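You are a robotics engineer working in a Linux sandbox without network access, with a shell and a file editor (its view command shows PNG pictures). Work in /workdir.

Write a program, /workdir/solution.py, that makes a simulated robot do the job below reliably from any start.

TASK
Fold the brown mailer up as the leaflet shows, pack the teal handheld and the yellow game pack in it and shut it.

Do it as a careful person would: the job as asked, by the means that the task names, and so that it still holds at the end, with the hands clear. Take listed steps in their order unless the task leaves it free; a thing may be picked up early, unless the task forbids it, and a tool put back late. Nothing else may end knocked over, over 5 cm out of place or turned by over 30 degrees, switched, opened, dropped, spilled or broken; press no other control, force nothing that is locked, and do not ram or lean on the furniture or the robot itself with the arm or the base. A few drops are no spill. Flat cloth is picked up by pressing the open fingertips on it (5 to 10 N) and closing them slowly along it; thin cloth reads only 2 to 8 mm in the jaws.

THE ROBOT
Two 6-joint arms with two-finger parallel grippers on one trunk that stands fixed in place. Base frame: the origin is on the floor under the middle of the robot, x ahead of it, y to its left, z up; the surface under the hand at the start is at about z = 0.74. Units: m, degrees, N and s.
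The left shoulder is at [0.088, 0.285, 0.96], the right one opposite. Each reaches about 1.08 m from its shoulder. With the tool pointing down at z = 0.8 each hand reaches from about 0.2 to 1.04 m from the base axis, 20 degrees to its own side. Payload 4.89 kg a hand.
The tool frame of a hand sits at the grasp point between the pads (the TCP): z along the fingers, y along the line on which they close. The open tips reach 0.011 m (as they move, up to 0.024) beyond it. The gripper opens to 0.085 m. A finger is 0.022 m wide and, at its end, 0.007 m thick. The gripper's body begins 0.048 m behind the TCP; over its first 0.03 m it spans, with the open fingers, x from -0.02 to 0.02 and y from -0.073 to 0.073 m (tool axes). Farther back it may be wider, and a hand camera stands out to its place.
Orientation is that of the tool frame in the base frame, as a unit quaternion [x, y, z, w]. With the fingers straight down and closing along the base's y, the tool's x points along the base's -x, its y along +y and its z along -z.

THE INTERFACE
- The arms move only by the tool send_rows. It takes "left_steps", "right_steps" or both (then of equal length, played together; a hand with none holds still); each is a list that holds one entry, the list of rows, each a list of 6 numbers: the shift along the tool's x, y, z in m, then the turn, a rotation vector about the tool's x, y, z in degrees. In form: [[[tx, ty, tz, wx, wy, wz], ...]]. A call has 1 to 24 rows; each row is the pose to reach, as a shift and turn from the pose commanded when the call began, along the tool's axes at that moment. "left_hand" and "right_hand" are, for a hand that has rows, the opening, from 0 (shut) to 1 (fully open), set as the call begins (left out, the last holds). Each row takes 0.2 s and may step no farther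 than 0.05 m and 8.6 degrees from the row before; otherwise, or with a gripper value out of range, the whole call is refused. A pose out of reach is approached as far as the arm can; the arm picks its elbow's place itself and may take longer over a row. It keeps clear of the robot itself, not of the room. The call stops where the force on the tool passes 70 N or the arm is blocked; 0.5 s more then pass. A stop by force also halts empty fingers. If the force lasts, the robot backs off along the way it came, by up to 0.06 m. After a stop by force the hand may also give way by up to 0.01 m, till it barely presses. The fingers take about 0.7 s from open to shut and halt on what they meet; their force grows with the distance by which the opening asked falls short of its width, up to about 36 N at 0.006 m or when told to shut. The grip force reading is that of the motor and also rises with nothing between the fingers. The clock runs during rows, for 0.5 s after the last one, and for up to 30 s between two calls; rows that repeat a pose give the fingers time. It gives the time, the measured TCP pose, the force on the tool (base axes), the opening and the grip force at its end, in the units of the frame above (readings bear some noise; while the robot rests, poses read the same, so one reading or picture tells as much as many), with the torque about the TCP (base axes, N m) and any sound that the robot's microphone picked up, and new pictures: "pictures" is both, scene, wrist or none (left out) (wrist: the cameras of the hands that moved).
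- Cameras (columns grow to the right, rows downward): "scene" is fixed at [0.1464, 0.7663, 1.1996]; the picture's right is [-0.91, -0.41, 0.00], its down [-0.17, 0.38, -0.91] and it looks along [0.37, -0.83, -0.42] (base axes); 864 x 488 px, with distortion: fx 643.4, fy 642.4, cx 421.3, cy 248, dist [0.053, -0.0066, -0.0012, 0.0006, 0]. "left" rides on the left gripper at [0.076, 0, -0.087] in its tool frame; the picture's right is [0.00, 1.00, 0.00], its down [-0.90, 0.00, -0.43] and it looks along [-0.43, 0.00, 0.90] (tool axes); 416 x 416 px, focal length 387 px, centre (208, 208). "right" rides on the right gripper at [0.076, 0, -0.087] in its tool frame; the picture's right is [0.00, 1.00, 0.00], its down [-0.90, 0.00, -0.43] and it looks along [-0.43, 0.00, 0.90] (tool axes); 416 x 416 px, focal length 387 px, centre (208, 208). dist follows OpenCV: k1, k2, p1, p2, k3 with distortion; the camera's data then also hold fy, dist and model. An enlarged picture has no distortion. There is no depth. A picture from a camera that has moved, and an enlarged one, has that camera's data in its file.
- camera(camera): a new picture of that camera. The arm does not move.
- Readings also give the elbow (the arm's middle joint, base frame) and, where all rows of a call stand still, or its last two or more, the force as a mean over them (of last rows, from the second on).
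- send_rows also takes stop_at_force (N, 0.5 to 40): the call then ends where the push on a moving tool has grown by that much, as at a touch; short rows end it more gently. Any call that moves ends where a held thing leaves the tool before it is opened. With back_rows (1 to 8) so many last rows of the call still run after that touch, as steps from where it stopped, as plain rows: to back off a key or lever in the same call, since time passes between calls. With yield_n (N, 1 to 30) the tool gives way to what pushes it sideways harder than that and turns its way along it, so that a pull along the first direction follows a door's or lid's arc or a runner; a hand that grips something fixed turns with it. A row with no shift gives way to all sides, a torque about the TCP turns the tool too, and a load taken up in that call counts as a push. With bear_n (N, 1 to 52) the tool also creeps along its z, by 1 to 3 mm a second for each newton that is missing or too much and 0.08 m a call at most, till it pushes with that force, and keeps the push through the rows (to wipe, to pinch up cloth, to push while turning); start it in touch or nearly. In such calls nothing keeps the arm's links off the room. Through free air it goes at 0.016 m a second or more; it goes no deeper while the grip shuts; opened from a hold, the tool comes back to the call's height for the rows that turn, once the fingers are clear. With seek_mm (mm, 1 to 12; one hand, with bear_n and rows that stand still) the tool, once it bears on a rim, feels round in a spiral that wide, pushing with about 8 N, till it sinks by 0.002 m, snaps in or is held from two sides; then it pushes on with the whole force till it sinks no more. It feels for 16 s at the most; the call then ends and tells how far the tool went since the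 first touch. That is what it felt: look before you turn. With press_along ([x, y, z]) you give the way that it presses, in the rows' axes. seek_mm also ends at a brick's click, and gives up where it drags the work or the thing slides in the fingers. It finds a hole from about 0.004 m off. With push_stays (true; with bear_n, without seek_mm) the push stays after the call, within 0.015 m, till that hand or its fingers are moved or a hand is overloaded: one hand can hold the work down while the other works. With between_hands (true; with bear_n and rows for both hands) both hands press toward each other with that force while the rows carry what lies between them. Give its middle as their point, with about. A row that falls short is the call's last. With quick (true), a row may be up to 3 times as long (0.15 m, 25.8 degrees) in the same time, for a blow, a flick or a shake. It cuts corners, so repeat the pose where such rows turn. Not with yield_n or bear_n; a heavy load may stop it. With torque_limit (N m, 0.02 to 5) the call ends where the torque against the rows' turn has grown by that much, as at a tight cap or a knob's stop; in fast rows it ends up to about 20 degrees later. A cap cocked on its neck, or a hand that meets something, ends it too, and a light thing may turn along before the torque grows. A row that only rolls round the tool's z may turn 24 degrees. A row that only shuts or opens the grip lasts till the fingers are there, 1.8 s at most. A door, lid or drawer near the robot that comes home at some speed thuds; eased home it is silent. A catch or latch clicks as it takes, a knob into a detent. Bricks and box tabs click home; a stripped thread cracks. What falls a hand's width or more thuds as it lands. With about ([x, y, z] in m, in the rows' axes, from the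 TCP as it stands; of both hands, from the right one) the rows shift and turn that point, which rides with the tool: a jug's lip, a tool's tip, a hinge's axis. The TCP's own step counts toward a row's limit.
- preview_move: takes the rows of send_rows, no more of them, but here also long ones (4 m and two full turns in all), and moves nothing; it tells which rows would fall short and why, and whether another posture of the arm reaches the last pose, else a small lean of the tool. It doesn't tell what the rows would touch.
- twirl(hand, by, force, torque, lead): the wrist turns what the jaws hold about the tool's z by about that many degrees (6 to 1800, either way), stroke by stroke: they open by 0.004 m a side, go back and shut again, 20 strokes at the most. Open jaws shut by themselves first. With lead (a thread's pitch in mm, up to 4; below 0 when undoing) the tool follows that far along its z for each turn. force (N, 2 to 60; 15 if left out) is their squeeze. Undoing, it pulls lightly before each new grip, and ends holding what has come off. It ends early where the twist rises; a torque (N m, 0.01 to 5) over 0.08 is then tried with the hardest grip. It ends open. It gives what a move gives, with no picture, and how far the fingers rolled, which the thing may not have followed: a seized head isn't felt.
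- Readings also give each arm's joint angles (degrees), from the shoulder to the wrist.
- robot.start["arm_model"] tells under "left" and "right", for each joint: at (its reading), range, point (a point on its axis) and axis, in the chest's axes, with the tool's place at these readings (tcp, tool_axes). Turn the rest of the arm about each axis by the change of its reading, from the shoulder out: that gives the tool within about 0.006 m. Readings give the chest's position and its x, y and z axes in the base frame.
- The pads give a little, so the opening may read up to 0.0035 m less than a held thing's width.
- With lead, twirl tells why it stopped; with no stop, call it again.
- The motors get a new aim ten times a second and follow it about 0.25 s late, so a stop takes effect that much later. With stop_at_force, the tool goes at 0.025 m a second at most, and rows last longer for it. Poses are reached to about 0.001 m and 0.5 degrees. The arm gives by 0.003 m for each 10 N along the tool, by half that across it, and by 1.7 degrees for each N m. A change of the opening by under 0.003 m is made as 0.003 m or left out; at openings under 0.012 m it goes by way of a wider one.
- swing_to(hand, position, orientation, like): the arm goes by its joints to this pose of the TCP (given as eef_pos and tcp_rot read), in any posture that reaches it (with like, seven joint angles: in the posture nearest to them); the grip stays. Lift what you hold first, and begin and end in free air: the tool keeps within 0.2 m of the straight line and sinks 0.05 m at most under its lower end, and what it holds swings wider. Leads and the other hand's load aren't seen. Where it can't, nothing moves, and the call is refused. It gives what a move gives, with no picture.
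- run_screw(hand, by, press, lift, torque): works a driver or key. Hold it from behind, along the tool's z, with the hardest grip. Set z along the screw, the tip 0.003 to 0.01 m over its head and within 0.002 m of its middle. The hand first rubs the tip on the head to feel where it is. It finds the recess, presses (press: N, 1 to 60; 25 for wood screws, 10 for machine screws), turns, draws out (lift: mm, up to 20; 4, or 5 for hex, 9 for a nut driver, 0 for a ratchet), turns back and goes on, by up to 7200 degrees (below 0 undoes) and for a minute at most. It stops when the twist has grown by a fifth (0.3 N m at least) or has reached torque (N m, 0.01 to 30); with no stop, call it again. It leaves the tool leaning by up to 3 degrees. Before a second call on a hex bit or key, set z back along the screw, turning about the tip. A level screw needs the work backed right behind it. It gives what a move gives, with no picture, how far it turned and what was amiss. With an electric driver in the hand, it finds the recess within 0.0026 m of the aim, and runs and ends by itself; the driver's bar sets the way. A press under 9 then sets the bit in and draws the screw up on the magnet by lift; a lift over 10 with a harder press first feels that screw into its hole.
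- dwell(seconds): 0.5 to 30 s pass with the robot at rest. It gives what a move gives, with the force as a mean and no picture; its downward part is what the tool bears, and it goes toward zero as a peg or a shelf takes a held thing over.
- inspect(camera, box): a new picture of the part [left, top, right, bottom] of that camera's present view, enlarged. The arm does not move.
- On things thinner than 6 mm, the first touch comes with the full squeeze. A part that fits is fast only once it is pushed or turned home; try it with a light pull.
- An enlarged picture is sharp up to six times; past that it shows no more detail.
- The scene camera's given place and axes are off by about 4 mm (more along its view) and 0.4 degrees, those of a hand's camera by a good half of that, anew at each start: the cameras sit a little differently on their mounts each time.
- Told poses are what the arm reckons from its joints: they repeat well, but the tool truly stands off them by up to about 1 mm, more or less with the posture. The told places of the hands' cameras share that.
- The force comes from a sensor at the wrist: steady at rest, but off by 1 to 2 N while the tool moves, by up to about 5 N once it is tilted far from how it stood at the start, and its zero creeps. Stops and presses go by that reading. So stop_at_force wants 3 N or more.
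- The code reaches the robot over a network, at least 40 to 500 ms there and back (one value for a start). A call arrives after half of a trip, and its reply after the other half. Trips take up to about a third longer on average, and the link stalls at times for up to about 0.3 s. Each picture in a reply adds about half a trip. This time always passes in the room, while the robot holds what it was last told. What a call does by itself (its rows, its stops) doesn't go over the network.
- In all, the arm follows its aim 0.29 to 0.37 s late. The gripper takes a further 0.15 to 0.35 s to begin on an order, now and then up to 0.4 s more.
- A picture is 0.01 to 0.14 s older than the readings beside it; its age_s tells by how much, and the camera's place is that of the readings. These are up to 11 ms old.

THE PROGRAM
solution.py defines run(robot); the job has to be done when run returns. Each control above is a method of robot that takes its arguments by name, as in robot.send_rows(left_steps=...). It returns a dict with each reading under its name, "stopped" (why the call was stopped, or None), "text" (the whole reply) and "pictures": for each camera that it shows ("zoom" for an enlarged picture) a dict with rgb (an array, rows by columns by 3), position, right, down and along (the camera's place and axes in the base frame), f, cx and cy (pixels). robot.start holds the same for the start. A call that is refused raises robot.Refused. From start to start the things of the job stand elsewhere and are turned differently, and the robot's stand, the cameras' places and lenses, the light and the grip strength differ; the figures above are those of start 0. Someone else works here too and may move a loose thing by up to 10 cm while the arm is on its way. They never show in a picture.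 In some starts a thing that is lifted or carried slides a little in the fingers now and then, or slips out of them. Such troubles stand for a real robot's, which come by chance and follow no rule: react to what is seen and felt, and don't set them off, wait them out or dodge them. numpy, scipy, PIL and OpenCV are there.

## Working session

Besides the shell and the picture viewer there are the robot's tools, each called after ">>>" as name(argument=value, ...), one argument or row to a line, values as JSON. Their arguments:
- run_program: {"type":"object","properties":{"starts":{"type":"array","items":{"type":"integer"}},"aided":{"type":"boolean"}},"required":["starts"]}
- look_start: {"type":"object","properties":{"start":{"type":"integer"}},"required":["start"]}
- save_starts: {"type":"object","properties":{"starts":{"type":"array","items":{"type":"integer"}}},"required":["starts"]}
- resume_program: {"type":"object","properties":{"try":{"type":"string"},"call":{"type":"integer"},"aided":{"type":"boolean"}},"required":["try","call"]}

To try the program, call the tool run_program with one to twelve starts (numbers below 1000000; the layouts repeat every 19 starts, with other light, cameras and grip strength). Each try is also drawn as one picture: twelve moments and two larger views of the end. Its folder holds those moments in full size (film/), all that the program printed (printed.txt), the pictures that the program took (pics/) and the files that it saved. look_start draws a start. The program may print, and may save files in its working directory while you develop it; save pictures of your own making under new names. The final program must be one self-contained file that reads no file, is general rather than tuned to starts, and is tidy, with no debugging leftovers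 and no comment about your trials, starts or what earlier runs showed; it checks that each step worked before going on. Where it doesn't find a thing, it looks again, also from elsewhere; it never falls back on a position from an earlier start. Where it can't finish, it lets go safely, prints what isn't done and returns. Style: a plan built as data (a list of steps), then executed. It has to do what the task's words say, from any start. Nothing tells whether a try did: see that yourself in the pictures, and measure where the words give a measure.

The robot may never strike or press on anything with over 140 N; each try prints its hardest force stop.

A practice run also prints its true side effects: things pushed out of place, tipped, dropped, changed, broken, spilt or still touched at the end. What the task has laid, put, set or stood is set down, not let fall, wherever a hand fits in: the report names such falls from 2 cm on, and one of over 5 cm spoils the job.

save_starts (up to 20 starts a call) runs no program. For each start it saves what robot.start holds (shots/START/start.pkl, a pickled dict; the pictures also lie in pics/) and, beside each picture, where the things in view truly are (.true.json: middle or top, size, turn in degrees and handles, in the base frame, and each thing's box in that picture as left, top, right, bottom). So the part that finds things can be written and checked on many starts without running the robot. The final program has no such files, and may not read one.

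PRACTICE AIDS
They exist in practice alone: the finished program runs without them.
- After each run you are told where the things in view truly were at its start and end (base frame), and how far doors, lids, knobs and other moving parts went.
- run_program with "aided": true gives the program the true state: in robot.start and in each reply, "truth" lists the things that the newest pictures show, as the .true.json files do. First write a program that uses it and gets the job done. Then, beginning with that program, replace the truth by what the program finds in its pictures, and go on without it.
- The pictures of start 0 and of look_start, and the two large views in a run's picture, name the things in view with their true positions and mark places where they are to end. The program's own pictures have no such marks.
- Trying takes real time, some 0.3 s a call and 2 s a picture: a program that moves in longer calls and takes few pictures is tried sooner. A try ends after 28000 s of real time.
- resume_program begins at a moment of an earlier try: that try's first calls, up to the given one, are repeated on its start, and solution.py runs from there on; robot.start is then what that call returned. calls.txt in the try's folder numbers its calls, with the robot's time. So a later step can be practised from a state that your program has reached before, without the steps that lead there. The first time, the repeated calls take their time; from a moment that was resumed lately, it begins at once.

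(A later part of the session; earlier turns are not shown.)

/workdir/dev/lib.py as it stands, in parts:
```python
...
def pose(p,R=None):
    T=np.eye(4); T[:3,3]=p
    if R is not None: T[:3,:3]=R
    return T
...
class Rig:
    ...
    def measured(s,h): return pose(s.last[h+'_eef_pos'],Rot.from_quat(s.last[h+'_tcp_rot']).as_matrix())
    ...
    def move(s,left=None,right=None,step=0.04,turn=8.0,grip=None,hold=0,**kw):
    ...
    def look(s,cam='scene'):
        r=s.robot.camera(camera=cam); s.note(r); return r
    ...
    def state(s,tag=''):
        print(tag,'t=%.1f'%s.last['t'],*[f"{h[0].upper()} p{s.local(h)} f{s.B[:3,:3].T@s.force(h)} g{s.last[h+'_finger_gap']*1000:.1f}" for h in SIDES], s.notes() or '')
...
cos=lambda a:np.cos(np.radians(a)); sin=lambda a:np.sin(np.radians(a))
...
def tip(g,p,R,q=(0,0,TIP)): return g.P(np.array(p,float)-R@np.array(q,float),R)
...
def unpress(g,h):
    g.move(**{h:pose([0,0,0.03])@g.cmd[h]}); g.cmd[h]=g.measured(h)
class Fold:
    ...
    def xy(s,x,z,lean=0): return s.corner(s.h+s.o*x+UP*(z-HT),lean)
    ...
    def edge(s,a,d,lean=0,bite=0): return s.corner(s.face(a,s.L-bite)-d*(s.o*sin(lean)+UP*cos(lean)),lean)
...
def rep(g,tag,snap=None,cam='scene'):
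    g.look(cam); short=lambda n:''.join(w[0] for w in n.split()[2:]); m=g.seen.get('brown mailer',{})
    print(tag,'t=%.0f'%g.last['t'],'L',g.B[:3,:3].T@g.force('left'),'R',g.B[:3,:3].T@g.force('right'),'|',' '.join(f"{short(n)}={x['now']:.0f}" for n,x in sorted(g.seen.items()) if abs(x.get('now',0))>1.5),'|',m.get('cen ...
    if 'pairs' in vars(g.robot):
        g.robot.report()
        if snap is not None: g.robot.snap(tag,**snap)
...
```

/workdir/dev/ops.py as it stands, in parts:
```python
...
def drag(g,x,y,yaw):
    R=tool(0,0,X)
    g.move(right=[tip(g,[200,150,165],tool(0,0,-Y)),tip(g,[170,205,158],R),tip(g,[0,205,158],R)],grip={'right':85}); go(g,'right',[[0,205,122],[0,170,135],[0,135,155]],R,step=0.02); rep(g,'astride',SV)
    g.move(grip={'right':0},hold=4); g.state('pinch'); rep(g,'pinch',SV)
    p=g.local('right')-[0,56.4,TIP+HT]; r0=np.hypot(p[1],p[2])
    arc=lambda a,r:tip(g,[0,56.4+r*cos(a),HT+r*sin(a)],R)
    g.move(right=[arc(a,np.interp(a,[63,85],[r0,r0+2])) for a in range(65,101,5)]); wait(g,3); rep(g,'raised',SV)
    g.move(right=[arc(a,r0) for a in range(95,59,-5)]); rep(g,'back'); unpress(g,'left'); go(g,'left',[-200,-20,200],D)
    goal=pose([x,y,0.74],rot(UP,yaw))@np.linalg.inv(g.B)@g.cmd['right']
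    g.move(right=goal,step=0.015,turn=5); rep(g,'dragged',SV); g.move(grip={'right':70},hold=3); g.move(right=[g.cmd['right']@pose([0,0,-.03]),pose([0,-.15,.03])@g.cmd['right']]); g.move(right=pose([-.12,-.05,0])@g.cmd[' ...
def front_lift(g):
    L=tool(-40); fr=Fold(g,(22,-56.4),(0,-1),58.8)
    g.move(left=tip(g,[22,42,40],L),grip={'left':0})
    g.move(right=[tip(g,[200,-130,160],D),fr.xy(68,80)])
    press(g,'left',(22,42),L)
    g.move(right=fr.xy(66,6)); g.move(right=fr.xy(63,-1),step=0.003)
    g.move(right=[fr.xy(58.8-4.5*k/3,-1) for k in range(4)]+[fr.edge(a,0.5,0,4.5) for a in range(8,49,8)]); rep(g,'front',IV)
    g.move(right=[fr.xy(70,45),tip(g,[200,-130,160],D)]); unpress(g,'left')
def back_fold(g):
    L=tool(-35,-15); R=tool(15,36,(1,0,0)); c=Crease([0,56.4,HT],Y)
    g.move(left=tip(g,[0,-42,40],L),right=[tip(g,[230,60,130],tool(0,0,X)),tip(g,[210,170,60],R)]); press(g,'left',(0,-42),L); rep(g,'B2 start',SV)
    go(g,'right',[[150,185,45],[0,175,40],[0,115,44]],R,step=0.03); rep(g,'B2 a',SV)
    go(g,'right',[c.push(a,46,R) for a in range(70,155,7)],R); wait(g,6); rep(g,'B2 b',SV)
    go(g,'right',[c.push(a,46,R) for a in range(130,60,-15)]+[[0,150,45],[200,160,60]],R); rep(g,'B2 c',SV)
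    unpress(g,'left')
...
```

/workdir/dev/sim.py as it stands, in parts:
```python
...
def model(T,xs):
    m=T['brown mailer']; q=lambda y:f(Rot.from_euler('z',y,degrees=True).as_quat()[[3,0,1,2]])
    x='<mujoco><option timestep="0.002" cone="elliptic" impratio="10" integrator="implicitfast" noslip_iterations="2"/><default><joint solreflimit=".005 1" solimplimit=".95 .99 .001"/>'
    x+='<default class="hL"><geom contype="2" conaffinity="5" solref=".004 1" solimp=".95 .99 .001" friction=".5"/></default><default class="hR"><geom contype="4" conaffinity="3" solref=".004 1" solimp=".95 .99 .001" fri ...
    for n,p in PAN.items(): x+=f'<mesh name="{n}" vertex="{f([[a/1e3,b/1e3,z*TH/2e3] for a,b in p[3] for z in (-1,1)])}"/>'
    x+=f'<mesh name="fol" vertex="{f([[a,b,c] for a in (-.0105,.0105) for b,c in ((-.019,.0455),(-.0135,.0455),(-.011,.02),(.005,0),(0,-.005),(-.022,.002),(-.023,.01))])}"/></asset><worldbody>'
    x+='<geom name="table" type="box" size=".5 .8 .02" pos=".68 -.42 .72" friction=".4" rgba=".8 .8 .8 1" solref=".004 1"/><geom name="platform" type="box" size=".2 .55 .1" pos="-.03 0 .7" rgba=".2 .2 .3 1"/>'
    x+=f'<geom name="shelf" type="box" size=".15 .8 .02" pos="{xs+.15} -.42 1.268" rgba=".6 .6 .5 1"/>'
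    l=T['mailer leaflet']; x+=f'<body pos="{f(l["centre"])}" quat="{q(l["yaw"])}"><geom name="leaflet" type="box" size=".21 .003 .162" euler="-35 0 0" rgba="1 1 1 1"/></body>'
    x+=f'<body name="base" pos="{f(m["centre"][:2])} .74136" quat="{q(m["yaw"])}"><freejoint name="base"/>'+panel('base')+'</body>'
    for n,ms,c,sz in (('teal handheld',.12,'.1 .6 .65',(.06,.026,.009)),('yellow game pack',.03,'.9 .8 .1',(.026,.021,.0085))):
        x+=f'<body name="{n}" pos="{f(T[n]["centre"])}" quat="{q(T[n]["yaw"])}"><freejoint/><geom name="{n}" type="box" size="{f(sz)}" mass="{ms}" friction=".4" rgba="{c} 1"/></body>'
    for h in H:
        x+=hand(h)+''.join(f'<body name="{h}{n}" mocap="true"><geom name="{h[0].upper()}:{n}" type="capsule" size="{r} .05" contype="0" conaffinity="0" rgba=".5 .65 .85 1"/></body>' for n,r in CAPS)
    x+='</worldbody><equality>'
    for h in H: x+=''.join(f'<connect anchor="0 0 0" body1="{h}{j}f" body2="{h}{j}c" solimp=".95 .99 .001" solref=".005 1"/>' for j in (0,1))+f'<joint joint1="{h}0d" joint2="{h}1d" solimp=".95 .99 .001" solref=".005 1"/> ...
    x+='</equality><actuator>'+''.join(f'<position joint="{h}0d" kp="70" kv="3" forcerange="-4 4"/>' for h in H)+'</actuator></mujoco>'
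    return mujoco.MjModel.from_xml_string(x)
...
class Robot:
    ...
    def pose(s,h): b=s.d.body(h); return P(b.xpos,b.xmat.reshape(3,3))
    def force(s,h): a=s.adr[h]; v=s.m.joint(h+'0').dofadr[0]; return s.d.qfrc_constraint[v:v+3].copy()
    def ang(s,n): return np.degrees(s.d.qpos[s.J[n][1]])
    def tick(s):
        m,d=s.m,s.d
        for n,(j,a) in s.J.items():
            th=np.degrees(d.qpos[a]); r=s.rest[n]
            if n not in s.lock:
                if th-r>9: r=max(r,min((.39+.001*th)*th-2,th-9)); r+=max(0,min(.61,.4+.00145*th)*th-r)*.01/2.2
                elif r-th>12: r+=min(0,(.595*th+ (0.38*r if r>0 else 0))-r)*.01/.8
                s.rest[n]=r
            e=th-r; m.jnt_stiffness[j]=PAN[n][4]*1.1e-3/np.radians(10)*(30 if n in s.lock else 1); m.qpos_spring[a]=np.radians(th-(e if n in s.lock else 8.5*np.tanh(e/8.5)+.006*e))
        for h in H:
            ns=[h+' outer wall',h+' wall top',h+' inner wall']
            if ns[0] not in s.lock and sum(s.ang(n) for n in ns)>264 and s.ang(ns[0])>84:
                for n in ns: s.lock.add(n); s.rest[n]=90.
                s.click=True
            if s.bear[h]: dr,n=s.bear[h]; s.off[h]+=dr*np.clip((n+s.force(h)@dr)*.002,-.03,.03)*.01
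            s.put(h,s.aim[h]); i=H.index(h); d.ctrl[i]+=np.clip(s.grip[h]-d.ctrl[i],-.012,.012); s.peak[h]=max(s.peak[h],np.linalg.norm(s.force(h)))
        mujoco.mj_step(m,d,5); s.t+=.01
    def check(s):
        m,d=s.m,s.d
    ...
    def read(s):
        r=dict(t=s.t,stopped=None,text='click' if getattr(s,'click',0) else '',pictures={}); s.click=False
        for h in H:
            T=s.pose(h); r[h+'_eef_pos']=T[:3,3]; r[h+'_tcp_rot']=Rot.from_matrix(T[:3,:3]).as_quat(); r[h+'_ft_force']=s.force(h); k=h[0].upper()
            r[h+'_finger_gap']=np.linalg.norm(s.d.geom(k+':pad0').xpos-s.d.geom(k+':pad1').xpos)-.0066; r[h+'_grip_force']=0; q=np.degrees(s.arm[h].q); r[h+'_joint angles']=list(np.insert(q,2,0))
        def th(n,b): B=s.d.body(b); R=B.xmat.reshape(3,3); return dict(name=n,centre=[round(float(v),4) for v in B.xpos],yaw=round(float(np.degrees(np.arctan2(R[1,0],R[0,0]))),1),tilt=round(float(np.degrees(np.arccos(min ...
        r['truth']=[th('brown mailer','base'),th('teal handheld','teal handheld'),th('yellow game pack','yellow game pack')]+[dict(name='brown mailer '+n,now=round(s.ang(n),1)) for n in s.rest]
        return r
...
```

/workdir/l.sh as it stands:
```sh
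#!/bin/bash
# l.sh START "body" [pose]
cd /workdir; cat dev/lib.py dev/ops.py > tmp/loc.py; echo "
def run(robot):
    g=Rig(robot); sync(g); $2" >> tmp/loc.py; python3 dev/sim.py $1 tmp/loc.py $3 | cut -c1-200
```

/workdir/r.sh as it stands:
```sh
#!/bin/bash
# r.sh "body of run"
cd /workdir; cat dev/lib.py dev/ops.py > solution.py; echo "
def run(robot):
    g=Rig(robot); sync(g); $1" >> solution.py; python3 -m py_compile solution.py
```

>>> resume_program(
  try="024_start4",
  call=38,
  aided=true,
)

```text
start 4: the program ran to its end; ended at 87 s after 20 calls; force stops 0; side effects: return box is still touched; picture: runs/025_start4/film.png
truly, at the start (base frame, m): brown mailer middle [0.49, 0.09, 0.741], turned -96.0 degrees; teal handheld middle [0.609, -0.185, 0.749], turned 32.0 degrees; brown mailer inside top [0.494, 0.09, 0.743], turned -96.0 degrees; yellow game pack middle [0.657, 0.272, 0.748], turned -140.0 degrees; yellow cloth middle [0.69, -0.363, 0.756], its own corners [[0.665, -0.295, 0.741], [0.614, -0.378, 0.741], [0.744, -0.483, 0.741], [0.784, -0.305, 0.741]], 34% lying open; brown mailer right lid wing middle [0.649, -0.034, 0.741], turned to 0.0 degrees (shut 90.0, open 0.0); brown mailer right back ear middle [0.561, -0.036, 0.741], turned to 0.0 degrees (shut 90.0, open 0.0); brown mailer right inner wall middle [0.469, -0.1, 0.741], turned to 0.0 degrees (shut 90.0, open 0.0); mailer leaflet middle [0.927, -0.043, 0.873], turned -97.0 degrees; brown mailer right wall top middle [0.473, -0.068, 0.741], turned to 0.0 degrees (shut 90.0, open 0.0); brown mailer left inner wall middle [0.51, 0.279, 0.741], turned to 0.0 degrees (shut 90.0, open 0.0); brown mailer right outer wall middle [0.476, -0.035, 0.741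], turned to -0.0 degrees (shut 90.0, open 0.0); brown mailer left wall top middle [0.507, 0.247, 0.741], turned to 0.0 degrees (shut 90.0, open 0.0); brown mailer left back ear middle [0.586, 0.198, 0.741], turned to 0.0 degrees (shut 90.0, open 0.0); brown mailer left lid wing middle [0.671, 0.177, 0.741], turned to 0.0 degrees (shut 90.0, open 0.0); brown mailer left outer wall middle [0.503, 0.215, 0.741], turned to -0.0 degrees (shut 90.0, open 0.0)
truly, at the end (base frame, m): brown mailer middle [0.463, 0.019, 0.741], turned -95.0 degrees; teal handheld middle [0.609, -0.185, 0.749], turned 32.0 degrees; brown mailer inside top [0.467, 0.019, 0.743], turned -95.0 degrees; yellow game pack middle [0.657, 0.272, 0.748], turned -140.0 degrees; brown mailer back wall middle [0.54, 0.013, 0.763], turned to 45.3 degrees (shut 90.0, open 0.0); brown mailer front wall middle [0.377, 0.027, 0.742], turned to -0.0 degrees (shut 90.0, open 0.0); brown mailer lid middle [0.588, 0.008, 0.831], turned to 14.5 degrees (shut 90.0, open 0.0); brown mailer right front ear middle [0.368, -0.09, 0.742], turned to 0.2 degrees (shut 90.0, open 0.0); brown mailer right back ear middle [0.528, -0.104, 0.761], turned to 0.0 degrees (shut 90.0, open 0.0); brown mailer right outer wall middle [0.451, -0.106, 0.742], turned to 0.2 degrees (shut 90.0, open 0.0); brown mailer left outer wall middle [0.474, 0.145, 0.742], turned to 0.0 degrees (shut 90.0, open 0.0); brown mailer right lid wing middle [0.579, -0.097, 0.832], turned to -0.0 degrees (shut 90.0, open 0.0); brown mailer left front ear middle [0.389, 0.144, 0.742], turned to 0.0 degrees (shut 90.0, open 0.0); brown mailer left lid wing middle [0.598, 0.114, 0.832], turned to -0.0 degrees (shut 90.0, open 0.0); brown mailer right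 wall top middle [0.449, -0.138, 0.742], turned to -0.0 degrees (shut 90.0, open 0.0); brown mailer left wall top middle [0.477, 0.177, 0.742], turned to -0.0 degrees (shut 90.0, open 0.0)
truly, parts that move: brown mailer right lid wing turns from 90 (shut) to 0 (open) degrees: 0 at the start, 0 to 0 on the way, -0 at the end; brown mailer right back ear turns from 90 (shut) to 0 (open) degrees: 0 at the start, 0 to 0 on the way, 0 at the end; brown mailer right inner wall turns from 90 (shut) to 0 (open) degrees: 0 at the start, 0 to 0 on the way, -0 at the end; brown mailer right wall top turns from 90 (shut) to 0 (open) degrees: 0 at the start, 0 to 0 on the way, -0 at the end; brown mailer left inner wall turns from 90 (shut) to 0 (open) degrees: 0 at the start, 0 to 0 on the way, 0 at the end; brown mailer right outer wall turns from 90 (shut) to 0 (open) degrees: -0 at the start, -0 to 0.3 on the way, 0.2 at the end; brown mailer left wall top turns from 90 (shut) to 0 (open) degrees: 0 at the start, 0 to 0 on the way, -0 at the end; brown mailer left back ear turns from 90 (shut) to 0 (open) degrees: 0 at the start, 0 to 0 on the way, 0 at the end
{'name': 'brown mailer', 'centre': [0.462, 0.02, 0.741], 'size': [0.191, 0.113, 0.003], 'yaw': -95.0, 'tilt': 0, 'foot_top_z': [0.74, 0.743]} None
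down t=78.3 L p[ 5.4 40.8 23. ] f[-0.2 -8.2 40.7] g0.0 R p[  22.5 -131.9   24.4] f[ 0.2 -1.7 -0.3] g0.0 
60 t=79.2 L p[ 5.4 40.9 23. ] f[-0.2 -7.7 40.6] g0.0 R p[  22.5 -128.8   24.2] f[ 0.1 -0.9 -0.2] g0.0 
58 t=81.0 L p[ 5.4 40.9 23. ] f[-0.1 -7.8 40.4] g0.0 R p[  22.2 -126.7   24. ] f[ 0.4 -1.7  1.8] g0.0 
56 t=81.9 L p[ 5.3 41.  23. ] f[ 0.1 -7.2 40.5] g0.0 R p[  22.7 -126.    23.7] f[ 0.6 -5.6  3.5] g0.0 
54.3 t=82.8 L p[ 5.3 41.  23. ] f[-0.4 -7.1 39.7] g0.0 R p[  22.8 -125.9   23.8] f[ 1.6 -9.   4.2] g0.0 
4 t=83.8 L p[ 5.3 41.1 23. ] f[-0.2 -6.8 39.8] g0.0 R p[  22.5 -125.7   26. ] f[-1.1 -8.2 -1.1] g0.0 
 t=84 L [-0.2 -6.8 39.8] R [-1.1 -8.2 -1.1] | bw=45 fw=2 l=14 | [0.462, 0.02, 0.741] -95.0 0
8 t=84.8 L p[ 5.3 41.2 23. ] f[-0.2 -6.6 40.2] g0.0 R p[  22.8 -125.2   30.3] f[-0.3 -7.3 -1.4] g0.0 
 t=85 L [-0.2 -6.6 40.2] R [-0.3 -7.3 -1.4] | bw=45 fw=6 l=14 | [0.462, 0.02, 0.741] -95.0 0
16 t=85.8 L p[ 5.2 41.2 23. ] f[ 0.2 -6.2 39.8] g0.0 R p[  22.9 -120.8   38.7] f[ 0.3 -0.9  0.3] g0.0 
 t=86 L [ 0.2 -6.2 39.8] R [ 0.3 -0.9  0.3] | bw=45 l=14 | [0.463, 0.019, 0.741] -95.0 0
24 t=86.8 L p[ 5.2 41.2 23. ] f[-0.1 -6.4 40.2] g0.0 R p[  22.7 -118.    45.8] f[ 0.1 -0.3 -0.4] g0.0 
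 t=87 L [-0.1 -6.4 40.2] R [ 0.1 -0.3 -0.4] | bw=45 l=14 | [0.463, 0.019, 0.741] -95.0 0
```

```bash
cd /workdir && python3 - <<'E'
s=open('dev/ops.py').read()
a=s.index("    g.move(right=[fr.xy(58.8-4.5"); b=s.index("def back_fold")
s=s[:a]+'''    g.move(right=fr.xy(58,-1),step=0.003)
    bear(g,'right',[fr.xy(56,-1)]*5+[fr.edge(a,0.5,0,3) for a in (3,7,12,18,24,30,36,41,44)],Y,18); rep(g,'front',IV); g.state()
    g.move(right=[fr.xy(70,45),tip(g,[200,-130,160],D)]); unpress(g,'left')
def bear(g,h,way,d,n):
    g.move(**{h:way},bear_n=n,press_along=list(map(float,g.cmd[h][:3,:3].T@g.B[:3,:3]@d)))
    g.cmd[h]=g.measured(h)
'''+s[b:]
s=s.replace("[g.cmd['right']@pose([0,0,-.03]),pose([0,-.15,.03])@g.cmd['right']]); g.move(right=pose([-.12,-.05,0])@g.cmd['right'],grip={'right':0})","[g.cmd['right']@pose([0,0,-.055]),pose([0,-.15,.055])@g.cmd['right']]); g.move(right=pose([-.12,-.05,-.04])@g.cmd['right'],grip={'right':0})")
open('dev/ops.py','w').write(s)
E
./r.sh "front_lift(g); back_fold(g); front_fold(g)"
```

```text
(no output)
```

>>> resume_program(
  try="024_start4",
  call=38,
  aided=true,
)

```text
start 4: the program ran to its end; ended at 122 s after 29 calls; force stops 1, the hardest at 70 N; side effects: return box is still touched; picture: runs/026_start4/film.png
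truly, at the start (base frame, m): brown mailer middle [0.49, 0.09, 0.741], turned -96.0 degrees; teal handheld middle [0.609, -0.185, 0.749], turned 32.0 degrees; brown mailer inside top [0.494, 0.09, 0.743], turned -96.0 degrees; yellow game pack middle [0.657, 0.272, 0.748], turned -140.0 degrees; yellow cloth middle [0.69, -0.363, 0.756], its own corners [[0.665, -0.295, 0.741], [0.614, -0.378, 0.741], [0.744, -0.483, 0.741], [0.784, -0.305, 0.741]], 34% lying open; brown mailer right lid wing middle [0.649, -0.034, 0.741], turned to 0.0 degrees (shut 90.0, open 0.0); brown mailer right back ear middle [0.561, -0.036, 0.741], turned to 0.0 degrees (shut 90.0, open 0.0); brown mailer right inner wall middle [0.469, -0.1, 0.741], turned to 0.0 degrees (shut 90.0, open 0.0); mailer leaflet middle [0.927, -0.043, 0.873], turned -97.0 degrees; brown mailer right wall top middle [0.473, -0.068, 0.741], turned to 0.0 degrees (shut 90.0, open 0.0); brown mailer left inner wall middle [0.51, 0.279, 0.741], turned to 0.0 degrees (shut 90.0, open 0.0); brown mailer right outer wall middle [0.476, -0.035, 0.741], turned to -0.0 degrees (shut 90.0, open 0.0); brown mailer left wall top middle [0.507, 0.247, 0.741], turned to 0.0 degrees (shut 90.0, open 0.0); brown mailer left back ear middle [0.586, 0.198, 0.741], turned to 0.0 degrees (shut 90.0, open 0.0); brown mailer left lid wing middle [0.671, 0.177, 0.741], turned to 0.0 degrees (shut 90.0, open 0.0); brown mailer left outer wall middle [0.503, 0.215, 0.741], turned to -0.0 degrees (shut 90.0, open 0.0)
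truly, at the end (base frame, m): brown mailer middle [0.475, 0.018, 0.741], turned -94.0 degrees; teal handheld middle [0.609, -0.185, 0.749], turned 32.0 degrees; brown mailer inside top [0.479, 0.018, 0.743], turned -94.0 degrees; yellow game pack middle [0.657, 0.272, 0.748], turned -140.0 degrees; brown mailer back wall middle [0.538, 0.014, 0.77], turned to 77.1 degrees (shut 90.0, open 0.0); brown mailer front wall middle [0.39, 0.025, 0.746], turned to 9.6 degrees (shut 90.0, open 0.0); brown mailer right front ear middle [0.382, -0.093, 0.746], turned to 0.2 degrees (shut 90.0, open 0.0); brown mailer lid middle [0.571, 0.011, 0.847], turned to -16.6 degrees (shut 90.0, open 0.0); brown mailer right outer wall middle [0.465, -0.107, 0.742], turned to 0.9 degrees (shut 90.0, open 0.0); brown mailer left outer wall middle [0.484, 0.143, 0.742], turned to 0.7 degrees (shut 90.0, open 0.0); brown mailer right back ear middle [0.532, -0.103, 0.768], turned to -6.8 degrees (shut 90.0, open 0.0); brown mailer left back ear middle [0.549, 0.13, 0.768], turned to -6.8 degrees (shut 90.0, open 0.0); brown mailer left front ear middle [0.399, 0.142, 0.746], turned to -0.0 degrees (shut 90.0, open 0.0); brown mailer right wall top middle [0.463, -0.14, 0.742], turned to -0.1 degrees (shut 90.0, open 0.0); brown mailer left wall top middle [0.486, 0.176, 0.742], turned to -0.2 degrees (shut 90.0, open 0.0); brown mailer right lid wing middle [0.564, -0.095, 0.848], turned to -0.0 degrees (shut 90.0, open 0.0)
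truly, parts that move: brown mailer right lid wing turns from 90 (shut) to 0 (open) degrees: 0 at the start, 0 to 0 on the way, -0 at the end; brown mailer right back ear turns from 90 (shut) to 0 (open) degrees: 0 at the start, -20.1 to 0 on the way, -6.8 at the end; brown mailer right inner wall turns from 90 (shut) to 0 (open) degrees: 0 at the start, 0 to 0 on the way, -0 at the end; brown mailer right wall top turns from 90 (shut) to 0 (open) degrees: 0 at the start, -0.1 to 0 on the way, -0.1 at the end; brown mailer left inner wall turns from 90 (shut) to 0 (open) degrees: 0 at the start, 0 to 0 on the way, -0 at the end; brown mailer right outer wall turns from 90 (shut) to 0 (open) degrees: -0 at the start, -0 to 0.9 on the way, 0.9 at the end; brown mailer left wall top turns from 90 (shut) to 0 (open) degrees: 0 at the start, -0.2 to 0 on the way, -0.2 at the end; brown mailer left back ear turns from 90 (shut) to 0 (open) degrees: 0 at the start, -20.1 to 0 on the way, -6.8 at the end
front t=83 L [ 0.4 -6.2 39.9] R [ 0.6 -0.4 -0.1] | bw=45 fw=11 l=14 | [0.463, 0.019, 0.741] -95.0 0
 t=82.8 L p[ 5.5 41.5 23. ] f[ 0.4 -6.2 39.9] g0.0 R p[  22.6 -108.2   63.6] f[ 0.6 -0.4 -0.1] g0.0 
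B2 start t=94 L [-1.  -5.2 38.2] R [ 3.1  0.9 -1.1] | bw=45 fw=11 | [0.463, 0.019, 0.741] -95.0 0
B2 a t=98 L [-3.  -3.8 40.9] R [ 3.4  1.3 -1.2] | bw=60 fw=11 l=16 tf=9 | [0.463, 0.019, 0.742] -95.0 0
B2 b t=108 L [-2.8 -5.3 41.1] R [ 4.6 14.3  9.3] | bw=144 fw=11 lbe=-20 l=-37 rbe=-20 tf=9 | [0.462, 0.019, 0.741] -95.0 0
B2 c t=112 L [ 0.3 -4.7 41.1] R [ 4.   0.1 -0.8] | bw=80 fw=11 lbe=-7 l=-17 rbe=-7 | [0.463, 0.019, 0.742] -95.0 0
STOPPED: stopped in row 5 (left hand): the force on the tool passed its limit at 70 N (the readings are from after the stop); the commanded pose is now the measured one rows 18 0
 t=121.9 L p[ 1.3 16.6 25.3] f[-2.1  1.   5.2] g0.0 R p[  28.8 -131.2   28. ] f[-1.3 -1.2  1.3] g0.0 ['stops so far: 1, the hardest at 70 N']
```

```bash
cd /workdir && python3 - <<'E'
s=open('dev/ops.py').read()
a=s.index("    g.move(right=fr.xy(58,-1)"); b=s.index("    g.move(right=[fr.xy(70,45)")
s=s[:a]+'''    g.move(right=[fr.xy(58.8-8*k/4,-1) for k in range(5)]); g.state('bite')
    g.move(right=[fr.xy(58.8*cos(a)-8+a/12,58.8*sin(a)-1) for a in (3,7,12,18,24,30,36,42,48)],hold=4); rep(g,'front',IV)
'''+s[b:]
open('dev/ops.py','w').write(s)
E
./r.sh "front_lift(g); back_fold(g); front_fold(g)"
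```

```text
(no output)
```

>>> resume_program(
  try="024_start4",
  call=38,
  aided=true,
)

```text
start 4: the program ran to its end; ended at 138 s after 33 calls; force stops 0; side effects: none; picture: runs/027_start4/film.png
truly, at the start (base frame, m): brown mailer middle [0.49, 0.09, 0.741], turned -96.0 degrees; teal handheld middle [0.609, -0.185, 0.749], turned 32.0 degrees; brown mailer inside top [0.494, 0.09, 0.743], turned -96.0 degrees; yellow game pack middle [0.657, 0.272, 0.748], turned -140.0 degrees; yellow cloth middle [0.69, -0.363, 0.756], its own corners [[0.665, -0.295, 0.741], [0.614, -0.378, 0.741], [0.744, -0.483, 0.741], [0.784, -0.305, 0.741]], 34% lying open; brown mailer right lid wing middle [0.649, -0.034, 0.741], turned to 0.0 degrees (shut 90.0, open 0.0); brown mailer right back ear middle [0.561, -0.036, 0.741], turned to 0.0 degrees (shut 90.0, open 0.0); brown mailer right inner wall middle [0.469, -0.1, 0.741], turned to 0.0 degrees (shut 90.0, open 0.0); mailer leaflet middle [0.927, -0.043, 0.873], turned -97.0 degrees; brown mailer right wall top middle [0.473, -0.068, 0.741], turned to 0.0 degrees (shut 90.0, open 0.0); brown mailer left inner wall middle [0.51, 0.279, 0.741], turned to 0.0 degrees (shut 90.0, open 0.0); brown mailer right outer wall middle [0.476, -0.035, 0.741], turned to -0.0 degrees (shut 90.0, open 0.0); brown mailer left wall top middle [0.507, 0.247, 0.741], turned to 0.0 degrees (shut 90.0, open 0.0); brown mailer left back ear middle [0.586, 0.198, 0.741], turned to 0.0 degrees (shut 90.0, open 0.0); brown mailer left lid wing middle [0.671, 0.177, 0.741], turned to 0.0 degrees (shut 90.0, open 0.0); brown mailer left outer wall middle [0.503, 0.215, 0.741], turned to -0.0 degrees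 (shut 90.0, open 0.0)
truly, at the end (base frame, m): brown mailer middle [0.463, 0.019, 0.741], turned -95.0 degrees; teal handheld middle [0.609, -0.185, 0.749], turned 32.0 degrees; brown mailer inside top [0.467, 0.019, 0.743], turned -95.0 degrees; brown mailer back wall middle [0.524, 0.014, 0.771], turned to 80.2 degrees (shut 90.0, open 0.0); brown mailer lid middle [0.554, 0.011, 0.849], turned to -17.0 degrees (shut 90.0, open 0.0); brown mailer front wall middle [0.377, 0.027, 0.743], turned to 3.4 degrees (shut 90.0, open 0.0); brown mailer right back ear middle [0.517, -0.103, 0.769], turned to -7.7 degrees (shut 90.0, open 0.0); brown mailer right outer wall middle [0.452, -0.106, 0.742], turned to 0.3 degrees (shut 90.0, open 0.0); brown mailer left back ear middle [0.538, 0.13, 0.769], turned to -7.7 degrees (shut 90.0, open 0.0); brown mailer left outer wall middle [0.474, 0.144, 0.742], turned to 0.3 degrees (shut 90.0, open 0.0); brown mailer right lid wing middle [0.545, -0.095, 0.849], turned to -0.0 degrees (shut 90.0, open 0.0); brown mailer left lid wing middle [0.564, 0.117, 0.849], turned to -0.0 degrees (shut 90.0, open 0.0); brown mailer right front ear middle [0.368, -0.09, 0.743], turned to 0.2 degrees (shut 90.0, open 0.0); brown mailer left front ear middle [0.389, 0.144, 0.743], turned to 0.0 degrees (shut 90.0, open 0.0); brown mailer right wall top middle [0.449, -0.138, 0.742], turned to -0.0 degrees (shut 90.0, open 0.0); brown mailer left wall top middle [0.477, 0.177, 0.742], turned to -0.0 degrees (shut 90.0, open 0.0)
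truly, parts that move: brown mailer right lid wing turns from 90 (shut) to 0 (open) degrees: 0 at the start, 0 to 0 on the way, -0 at the end; brown mailer right back ear turns from 90 (shut) to 0 (open) degrees: 0 at the start, -21.4 to 0 on the way, -7.7 at the end; brown mailer right inner wall turns from 90 (shut) to 0 (open) degrees: 0 at the start, 0 to 0 on the way, -0 at the end; brown mailer right wall top turns from 90 (shut) to 0 (open) degrees: 0 at the start, 0 to 0 on the way, -0 at the end; brown mailer left inner wall turns from 90 (shut) to 0 (open) degrees: 0 at the start, 0 to 0 on the way, -0 at the end; brown mailer right outer wall turns from 90 (shut) to 0 (open) degrees: -0 at the start, -0 to 0.3 on the way, 0.3 at the end; brown mailer left wall top turns from 90 (shut) to 0 (open) degrees: 0 at the start, 0 to 0 on the way, -0 at the end; brown mailer left back ear turns from 90 (shut) to 0 (open) degrees: 0 at the start, -21.4 to 0 on the way, -7.7 at the end
bite t=79.9 L p[ 5.4 40.9 23. ] f[ 0.4 -6.8 39.7] g0.0 R p[  22.  -125.6   24.3] f[  0.3 -17.    5.2] g0.0 
front t=83 L [ 0.6 -6.9 40.4] R [ 0.3 -0.6 -0.3] | bw=45 fw=3 l=14 | [0.463, 0.019, 0.741] -95.0 0
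B2 start t=95 L [-0.6 -4.9 38.3] R [ 3.2  1.1 -1.5] | bw=45 fw=3 | [0.463, 0.019, 0.741] -95.0 0
B2 a t=98 L [-0.4 -3.4 41.2] R [ 4.5  1.  -1.1] | bw=60 fw=3 l=16 tf=9 | [0.463, 0.019, 0.742] -95.0 0
B2 b t=108 L [-0.4 -5.7 41.2] R [ 4.  14.3  9.6] | bw=144 fw=3 lbe=-21 l=-37 rbe=-21 tf=9 | [0.462, 0.019, 0.741] -95.0 0
B2 c t=112 L [ 0.3 -3.6 41.1] R [ 3.1 -0.1 -0.8] | bw=80 fw=3 lbe=-8 l=-17 rbe=-8 | [0.462, 0.019, 0.742] -95.0 0
F2 t=133 L [-1.1 -6.6 41. ] R [-1.4 -1.5  1.9] | bw=80 fw=3 lbe=-8 l=-17 rbe=-8 | [0.463, 0.019, 0.741] -95.0 0
F2 free t=137 L [-1.2 -6.3 40.9] R [-1.5 -1.1  1. ] | bw=80 fw=3 lbe=-8 l=-17 rbe=-8 | [0.463, 0.019, 0.741] -95.0 0
```

```bash
cd /workdir && python3 - <<'E'
s=open('dev/ops.py').read()
a=s.index("    g.move(right=fr.xy(66,6))"); b=s.index("    g.move(right=[fr.xy(70,45)")
s=s[:a]+'''    g.move(right=fr.xy(66,6)); g.move(right=fr.xy(63,-3.5),step=0.003,hold=1); g.state('down')
    g.move(right=[fr.xy(58.8-8*k/4,-3.5) for k in range(5)]); g.state('bite'); g.look('right')
    for A in ((3,7,12),(18,24),(30,36),(42,48)):
        g.move(right=[fr.xy(58.8*cos(a)-8+a/12,58.8*sin(a)-3) for a in A]); rep(g,'front'); g.state()
'''+s[b:]
open('dev/ops.py','w').write(s)
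E
./r.sh "front_lift(g)"
```

```text
(no output)
```

>>> resume_program(
  try="024_start4",
  call=38,
  aided=true,
)

```text
start 4: the program ran to its end; ended at 89 s after 19 calls; force stops 0; side effects: none; picture: runs/028_start4/film.png
truly, at the start (base frame, m): brown mailer middle [0.49, 0.09, 0.741], turned -96.0 degrees; teal handheld middle [0.609, -0.185, 0.749], turned 32.0 degrees; brown mailer inside top [0.494, 0.09, 0.743], turned -96.0 degrees; yellow game pack middle [0.657, 0.272, 0.748], turned -140.0 degrees; yellow cloth middle [0.69, -0.363, 0.756], its own corners [[0.665, -0.295, 0.741], [0.614, -0.378, 0.741], [0.744, -0.483, 0.741], [0.784, -0.305, 0.741]], 34% lying open; brown mailer right lid wing middle [0.649, -0.034, 0.741], turned to 0.0 degrees (shut 90.0, open 0.0); brown mailer right back ear middle [0.561, -0.036, 0.741], turned to 0.0 degrees (shut 90.0, open 0.0); brown mailer right inner wall middle [0.469, -0.1, 0.741], turned to 0.0 degrees (shut 90.0, open 0.0); mailer leaflet middle [0.927, -0.043, 0.873], turned -97.0 degrees; brown mailer right wall top middle [0.473, -0.068, 0.741], turned to 0.0 degrees (shut 90.0, open 0.0); brown mailer left inner wall middle [0.51, 0.279, 0.741], turned to 0.0 degrees (shut 90.0, open 0.0); brown mailer right outer wall middle [0.476, -0.035, 0.741], turned to -0.0 degrees (shut 90.0, open 0.0); brown mailer left wall top middle [0.507, 0.247, 0.741], turned to 0.0 degrees (shut 90.0, open 0.0); brown mailer left back ear middle [0.586, 0.198, 0.741], turned to 0.0 degrees (shut 90.0, open 0.0); brown mailer left lid wing middle [0.671, 0.177, 0.741], turned to 0.0 degrees (shut 90.0, open 0.0); brown mailer left outer wall middle [0.503, 0.215, 0.741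], turned to -0.0 degrees (shut 90.0, open 0.0)
truly, at the end (base frame, m): brown mailer middle [0.463, 0.019, 0.741], turned -95.0 degrees; teal handheld middle [0.609, -0.185, 0.749], turned 32.0 degrees; brown mailer inside top [0.467, 0.019, 0.743], turned -95.0 degrees; brown mailer back wall middle [0.54, 0.013, 0.763], turned to 45.3 degrees (shut 90.0, open 0.0); brown mailer lid middle [0.588, 0.008, 0.831], turned to 14.5 degrees (shut 90.0, open 0.0); brown mailer right back ear middle [0.529, -0.104, 0.762], turned to 0.0 degrees (shut 90.0, open 0.0); brown mailer front wall middle [0.379, 0.027, 0.75], turned to 17.6 degrees (shut 90.0, open 0.0); brown mailer left back ear middle [0.549, 0.13, 0.762], turned to 0.0 degrees (shut 90.0, open 0.0); brown mailer right outer wall middle [0.452, -0.106, 0.742], turned to 0.2 degrees (shut 90.0, open 0.0); brown mailer left outer wall middle [0.474, 0.144, 0.742], turned to 0.0 degrees (shut 90.0, open 0.0); brown mailer right lid wing middle [0.579, -0.097, 0.832], turned to -0.0 degrees (shut 90.0, open 0.0); brown mailer left lid wing middle [0.598, 0.114, 0.832], turned to -0.0 degrees (shut 90.0, open 0.0); brown mailer right wall top middle [0.449, -0.138, 0.742], turned to -0.0 degrees (shut 90.0, open 0.0); brown mailer right front ear middle [0.37, -0.09, 0.75], turned to 0.2 degrees (shut 90.0, open 0.0); brown mailer left wall top middle [0.477, 0.177, 0.742], turned to -0.0 degrees (shut 90.0, open 0.0); brown mailer tuck flap middle [0.625, 0.005, 0.903], turned to 8.8 degrees (shut 90.0, open 0.0)
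truly, parts that move: brown mailer right lid wing turns from 90 (shut) to 0 (open) degrees: 0 at the start, 0 to 0 on the way, -0 at the end; brown mailer right back ear turns from 90 (shut) to 0 (open) degrees: 0 at the start, 0 to 0 on the way, 0 at the end; brown mailer right inner wall turns from 90 (shut) to 0 (open) degrees: 0 at the start, 0 to 0 on the way, -0 at the end; brown mailer right wall top turns from 90 (shut) to 0 (open) degrees: 0 at the start, 0 to 0 on the way, -0 at the end; brown mailer left inner wall turns from 90 (shut) to 0 (open) degrees: 0 at the start, 0 to 0 on the way, 0 at the end; brown mailer right outer wall turns from 90 (shut) to 0 (open) degrees: -0 at the start, -0 to 0.2 on the way, 0.2 at the end; brown mailer left wall top turns from 90 (shut) to 0 (open) degrees: 0 at the start, 0 to 0 on the way, -0 at the end; brown mailer left back ear turns from 90 (shut) to 0 (open) degrees: 0 at the start, 0 to 0 on the way, 0 at the end
down t=78.4 L p[ 5.6 40.7 23.1] f[-0.2 -8.2 41. ] g0.0 R p[  22.3 -132.6   24.1] f[ 1.  -2.8  6.8] g0.0 
bite t=80.1 L p[ 5.7 40.8 23.1] f[-0.1 -7.  40.4] g0.0 R p[  22.3 -125.6   24. ] f[  1.6 -19.1  11.5] g0.0 
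front t=82 L [-0.2 -7.  40.6] R [ -1.2 -14.   -0.7] | bw=45 fw=8 l=14 | [0.462, 0.02, 0.741] -95.0 0
 t=81.5 L p[ 5.6 41.  23.1] f[-0.2 -7.  40.6] g0.0 R p[  22.3 -124.6   32.3] f[ -1.2 -14.   -0.7] g0.0 
front t=83 L [-0.  -6.5 40.5] R [  0.3 -14.6  -0.1] | bw=45 fw=20 l=14 | [0.463, 0.019, 0.741] -95.0 0
 t=82.7 L p[ 5.5 41.2 23. ] f[-0.  -6.5 40.5] g0.0 R p[  22.7 -121.6   44.5] f[  0.3 -14.6  -0.1] g0.0 
front t=84 L [-0.1 -5.9 40.3] R [  0.5 -14.4   2.9] | bw=45 fw=33 l=14 | [0.463, 0.019, 0.741] -95.0 0
 t=83.8 L p[ 5.5 41.4 23. ] f[-0.1 -5.9 40.3] g0.0 R p[  22.6 -115.9   56.3] f[  0.5 -14.4   2.9] g0.0 
front t=85 L [ 0.1 -5.4 40. ] R [  0.4 -12.9   6. ] | bw=45 fw=45 l=14 | [0.463, 0.019, 0.741] -95.0 0
 t=85.0 L p[ 5.5 41.5 23. ] f[ 0.1 -5.4 40. ] g0.0 R p[  22.7 -108.4   65.7] f[  0.4 -12.9   6. ] g0.0
```

```bash
cd /workdir && python3 - <<'E'
s=open('dev/ops.py').read()
a=s.index("    g.move(right=fr.xy(66,6))"); b=s.index("    g.move(right=[fr.xy(70,45)")
s=s[:a]+'''    g.move(right=fr.xy(66,6)); g.move(right=fr.xy(63,-3.5),step=0.003,hold=1)
    g.move(right=[fr.xy(58.8-8*k/4,-3.5) for k in range(5)]+[fr.xy(58.8*cos(a)-8+a/12,58.8*sin(a)-3) for a in (1.5,3,6,10,15,20,26,32,38,44,50)],hold=4); rep(g,'front')
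'''+s[b:]
open('dev/ops.py','w').write(s)
E
./r.sh "front_lift(g); back_fold(g); front_fold(g)"; ./l.sh walls "hold_floor(g,'left'); ears(g,'right')"
```

```text
STOPPED: stopped by force rows 5 0
 t=123.8 L p[-23.8  -2.7  25. ] f[-0.2  3.9 12.1] g-4.5 R p[ 204.9 -142.7  180.4] f[0. 0. 0.] g-4.3 ['']
```

>>> resume_program(
  try="024_start4",
  call=38,
  aided=true,
)

```text
start 4: the program ran to its end; ended at 135 s after 32 calls; force stops 0; side effects: none; picture: runs/029_start4/film.png
truly, at the start (base frame, m): brown mailer middle [0.49, 0.09, 0.741], turned -96.0 degrees; teal handheld middle [0.609, -0.185, 0.749], turned 32.0 degrees; brown mailer inside top [0.494, 0.09, 0.743], turned -96.0 degrees; yellow game pack middle [0.657, 0.272, 0.748], turned -140.0 degrees; yellow cloth middle [0.69, -0.363, 0.756], its own corners [[0.665, -0.295, 0.741], [0.614, -0.378, 0.741], [0.744, -0.483, 0.741], [0.784, -0.305, 0.741]], 34% lying open; brown mailer right lid wing middle [0.649, -0.034, 0.741], turned to 0.0 degrees (shut 90.0, open 0.0); brown mailer right back ear middle [0.561, -0.036, 0.741], turned to 0.0 degrees (shut 90.0, open 0.0); brown mailer right inner wall middle [0.469, -0.1, 0.741], turned to 0.0 degrees (shut 90.0, open 0.0); mailer leaflet middle [0.927, -0.043, 0.873], turned -97.0 degrees; brown mailer right wall top middle [0.473, -0.068, 0.741], turned to 0.0 degrees (shut 90.0, open 0.0); brown mailer left inner wall middle [0.51, 0.279, 0.741], turned to 0.0 degrees (shut 90.0, open 0.0); brown mailer right outer wall middle [0.476, -0.035, 0.741], turned to -0.0 degrees (shut 90.0, open 0.0); brown mailer left wall top middle [0.507, 0.247, 0.741], turned to 0.0 degrees (shut 90.0, open 0.0); brown mailer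 left back ear middle [0.586, 0.198, 0.741], turned to 0.0 degrees (shut 90.0, open 0.0); brown mailer left lid wing middle [0.671, 0.177, 0.741], turned to 0.0 degrees (shut 90.0, open 0.0); brown mailer left outer wall middle [0.503, 0.215, 0.741], turned to -0.0 degrees (shut 90.0, open 0.0)
truly, at the end (base frame, m): brown mailer middle [0.463, 0.019, 0.741], turned -95.0 degrees; teal handheld middle [0.609, -0.185, 0.749], turned 32.0 degrees; brown mailer inside top [0.467, 0.019, 0.743], turned -95.0 degrees; brown mailer back wall middle [0.524, 0.014, 0.771], turned to 80.1 degrees (shut 90.0, open 0.0); brown mailer front wall middle [0.405, 0.024, 0.771], turned to 86.5 degrees (shut 90.0, open 0.0); brown mailer lid middle [0.554, 0.011, 0.849], turned to -17.2 degrees (shut 90.0, open 0.0); brown mailer right back ear middle [0.517, -0.103, 0.769], turned to -7.6 degrees (shut 90.0, open 0.0); brown mailer right outer wall middle [0.452, -0.106, 0.742], turned to 0.1 degrees (shut 90.0, open 0.0); brown mailer left back ear middle [0.538, 0.13, 0.769], turned to -7.6 degrees (shut 90.0, open 0.0); brown mailer left outer wall middle [0.474, 0.144, 0.742], turned to 0.1 degrees (shut 90.0, open 0.0); brown mailer right front ear middle [0.389, -0.091, 0.769], turned to -14.1 degrees (shut 90.0, open 0.0); brown mailer left front ear middle [0.409, 0.141, 0.769], turned to -14.1 degrees (shut 90.0, open 0.0); brown mailer right lid wing middle [0.545, -0.095, 0.849], turned to -0.0 degrees (shut 90.0, open 0.0); brown mailer left lid wing middle [0.564, 0.117, 0.849], turned to -0.0 degrees (shut 90.0, open 0.0); brown mailer right wall top middle [0.449, -0.139, 0.742], turned to -0.0 degrees (shut 90.0, open 0.0); brown mailer left wall top middle [0.477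, 0.177, 0.742], turned to -0.0 degrees (shut 90.0, open 0.0)
truly, parts that move: brown mailer right lid wing turns from 90 (shut) to 0 (open) degrees: 0 at the start, 0 to 0 on the way, -0 at the end; brown mailer right back ear turns from 90 (shut) to 0 (open) degrees: 0 at the start, -21.4 to 0 on the way, -7.6 at the end; brown mailer right inner wall turns from 90 (shut) to 0 (open) degrees: 0 at the start, 0 to 0 on the way, -0 at the end; brown mailer right wall top turns from 90 (shut) to 0 (open) degrees: 0 at the start, 0 to 0 on the way, -0 at the end; brown mailer left inner wall turns from 90 (shut) to 0 (open) degrees: 0 at the start, 0 to 0 on the way, -0 at the end; brown mailer right outer wall turns from 90 (shut) to 0 (open) degrees: -0 at the start, -0 to 0.2 on the way, 0.1 at the end; brown mailer left wall top turns from 90 (shut) to 0 (open) degrees: 0 at the start, 0 to 0 on the way, -0 at the end; brown mailer left back ear turns from 90 (shut) to 0 (open) degrees: 0 at the start, -21.4 to 0 on the way, -7.6 at the end
front t=83 L [ 0.  -6.2 40.2] R [  0.6 -12.9   6.8] | bw=45 fw=48 l=14 | [0.463, 0.019, 0.741] -95.0 0
B2 start t=94 L [-2.5 -3.1 38.2] R [ 3.7  0.7 -1.1] | bw=45 fw=21 | [0.463, 0.019, 0.741] -95.0 0
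B2 a t=97 L [-2.2 -3.1 41.6] R [ 3.7  0.6 -0.9] | bw=59 fw=21 l=16 tf=9 | [0.463, 0.019, 0.742] -95.0 0
B2 b t=107 L [-2.3 -4.2 41.8] R [ 5.6 14.  10.2] | bw=144 fw=21 lbe=-21 l=-38 rbe=-21 tf=9 | [0.462, 0.019, 0.741] -95.0 0
B2 c t=111 L [-2.  -3.6 41.3] R [ 4.9  1.1 -0.8] | bw=80 fw=21 lbe=-8 l=-17 rbe=-8 | [0.462, 0.019, 0.742] -95.0 0
F2 t=131 L [-0.3 -5.4 38.3] R [ -0.7 -11.2   6.7] | bw=80 fw=148 lbe=-8 lfe=-32 l=-17 rbe=-8 rfe=-32 | [0.463, 0.019, 0.741] -95.0 0
F2 free t=134 L [-1.5 -6.5 40. ] R [-0.5 -1.8  0.8] | bw=80 fw=86 lbe=-8 lfe=-14 l=-17 rbe=-8 rfe=-14 | [0.463, 0.019, 0.741] -95.0 0
```

```bash
cd /workdir && python3 - <<'E'
s=open('dev/sim.py').read()
s=s.replace("    def force(s,h): a=s.adr[h]; v=s.m.joint(h+'0').dofadr[0]; return s.d.qfrc_constraint[v:v+3].copy()","    def raw(s,h): v=s.m.joint(h+'0').dofadr[0]; return s.d.qfrc_constraint[v:v+3].copy()\n    def force(s,h): return vars(s).setdefault('F',{k:np.zeros(3) for k in H})[h].copy()")
s=s.replace("mujoco.mj_step(m,d,5); s.t+=.01","mujoco.mj_step(m,d,5); s.t+=.01\n        for h in H: s.F[h]=s.force(h)*.88+.12*s.raw(h)")
s=s.replace(' noslip_iterations="2"','').replace('impratio="10"','impratio="40"')
open('dev/sim.py','w').write(s)
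E
./l.sh 4 "back_lift(g); drag(g,.43,.0,-90); front_lift(g); back_fold(g); front_fold(g); robot.save('walls')" | tail -12;  ./l.sh walls "hold_floor(g,'left'); ears(g,'right'); robot.save('ears')"
```

```text
   touch: L:pad>b=39 R:back>bw=4 R:back>l=1 R:pad>bw=13 L:block>l=5 | peak 41 20
B2 c t=99 L [-0.4 -0.9 40. ] R [-0.  0. -0.] | bw=90 fw=22 l=-28 tf=9 | [0.4299, 0.0015, 0.7411] -90.1 0.1
   near: R:driver~lid=-0 R:coupler~lid=0 L:block~lid=2 R:driver~tuck flap=3 R:coupler~tuck flap=4
   touch: L:pad>b=38 R:pad>bw=2 R:driver>l=1 | peak 40 18
F2 t=118 L [-4.9  7.2 40.9] R [ 0.5 -1.1 12.1] | bw=88 fw=149 lfe=-8 l=-28 rfe=-8 tf=9 | [0.4294, 0.0024, 0.7411] -88.6 0.1
   near: L:link~front wall=-0 L:block~lid=-0 R:cam~platform=6 L:back~R:pad=13 L:link~R:back=13
   touch: L:pad>b=51 R:back>fw=11 R:pad>fw=12 L:link>fw=16 L:block>l=0 | peak 45 21
F2 free t=121 L [-7.3  0.6 40.5] R [ 0. -0.  0.] | bw=88 fw=90 l=-28 tf=9 | [0.4284, 0.0039, 0.7409] -88.3 0.1
   near: L:block~lid=-0
   touch: L:pad>b=75 R:pad>fw=6 L:block>l=2 | peak 61 12
   touch:  | peak 41 0
t=122
ear t=137 L [-5.1  2.4 36.9] R [ 0.6 -1.4  0.4] | bw=88 fw=90 l=-28 rbe=158 tf=9 | [0.4286, 0.0056, 0.7412] -90.4 0.1
   near: R:block~right lid wing=2
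   touch: L:pad>b=85 R:back>rbe=4 R:pad>rbe=2 | peak 59 4
ear free t=139 L [-6.3  1.2 37.3] R [ 0. -0.  0.] | bw=89 fw=90 l=-28 rbe=95 tf=9 | [0.4284, 0.0064, 0.7408] -90.5 0.0
   touch: L:pad>b=57 R:pad>rbe=7 | peak 51 4
ear t=148 L [-6.7 -0.6 42.9] R [1.2 1.5 0.6] | bw=89 fw=87 l=-29 rbe=95 rfe=132 tf=9 | [0.4271, 0.0077, 0.7409] -95.2 0.1
   touch: L:pad>b=63 R:pad>rfe=3 R:back>rfe=4 | peak 49 3
ear free t=150 L [-6.3  1.5 37.7] R [ 0.  0. -0.] | bw=89 fw=90 l=-28 rbe=95 rfe=81 tf=9 | [0.4273, 0.0081, 0.7409] -96.0 0.1
   touch: L:pad>b=71 R:back>rfe=2 | peak 51 2
   touch:  | peak 0 0
t=150
```

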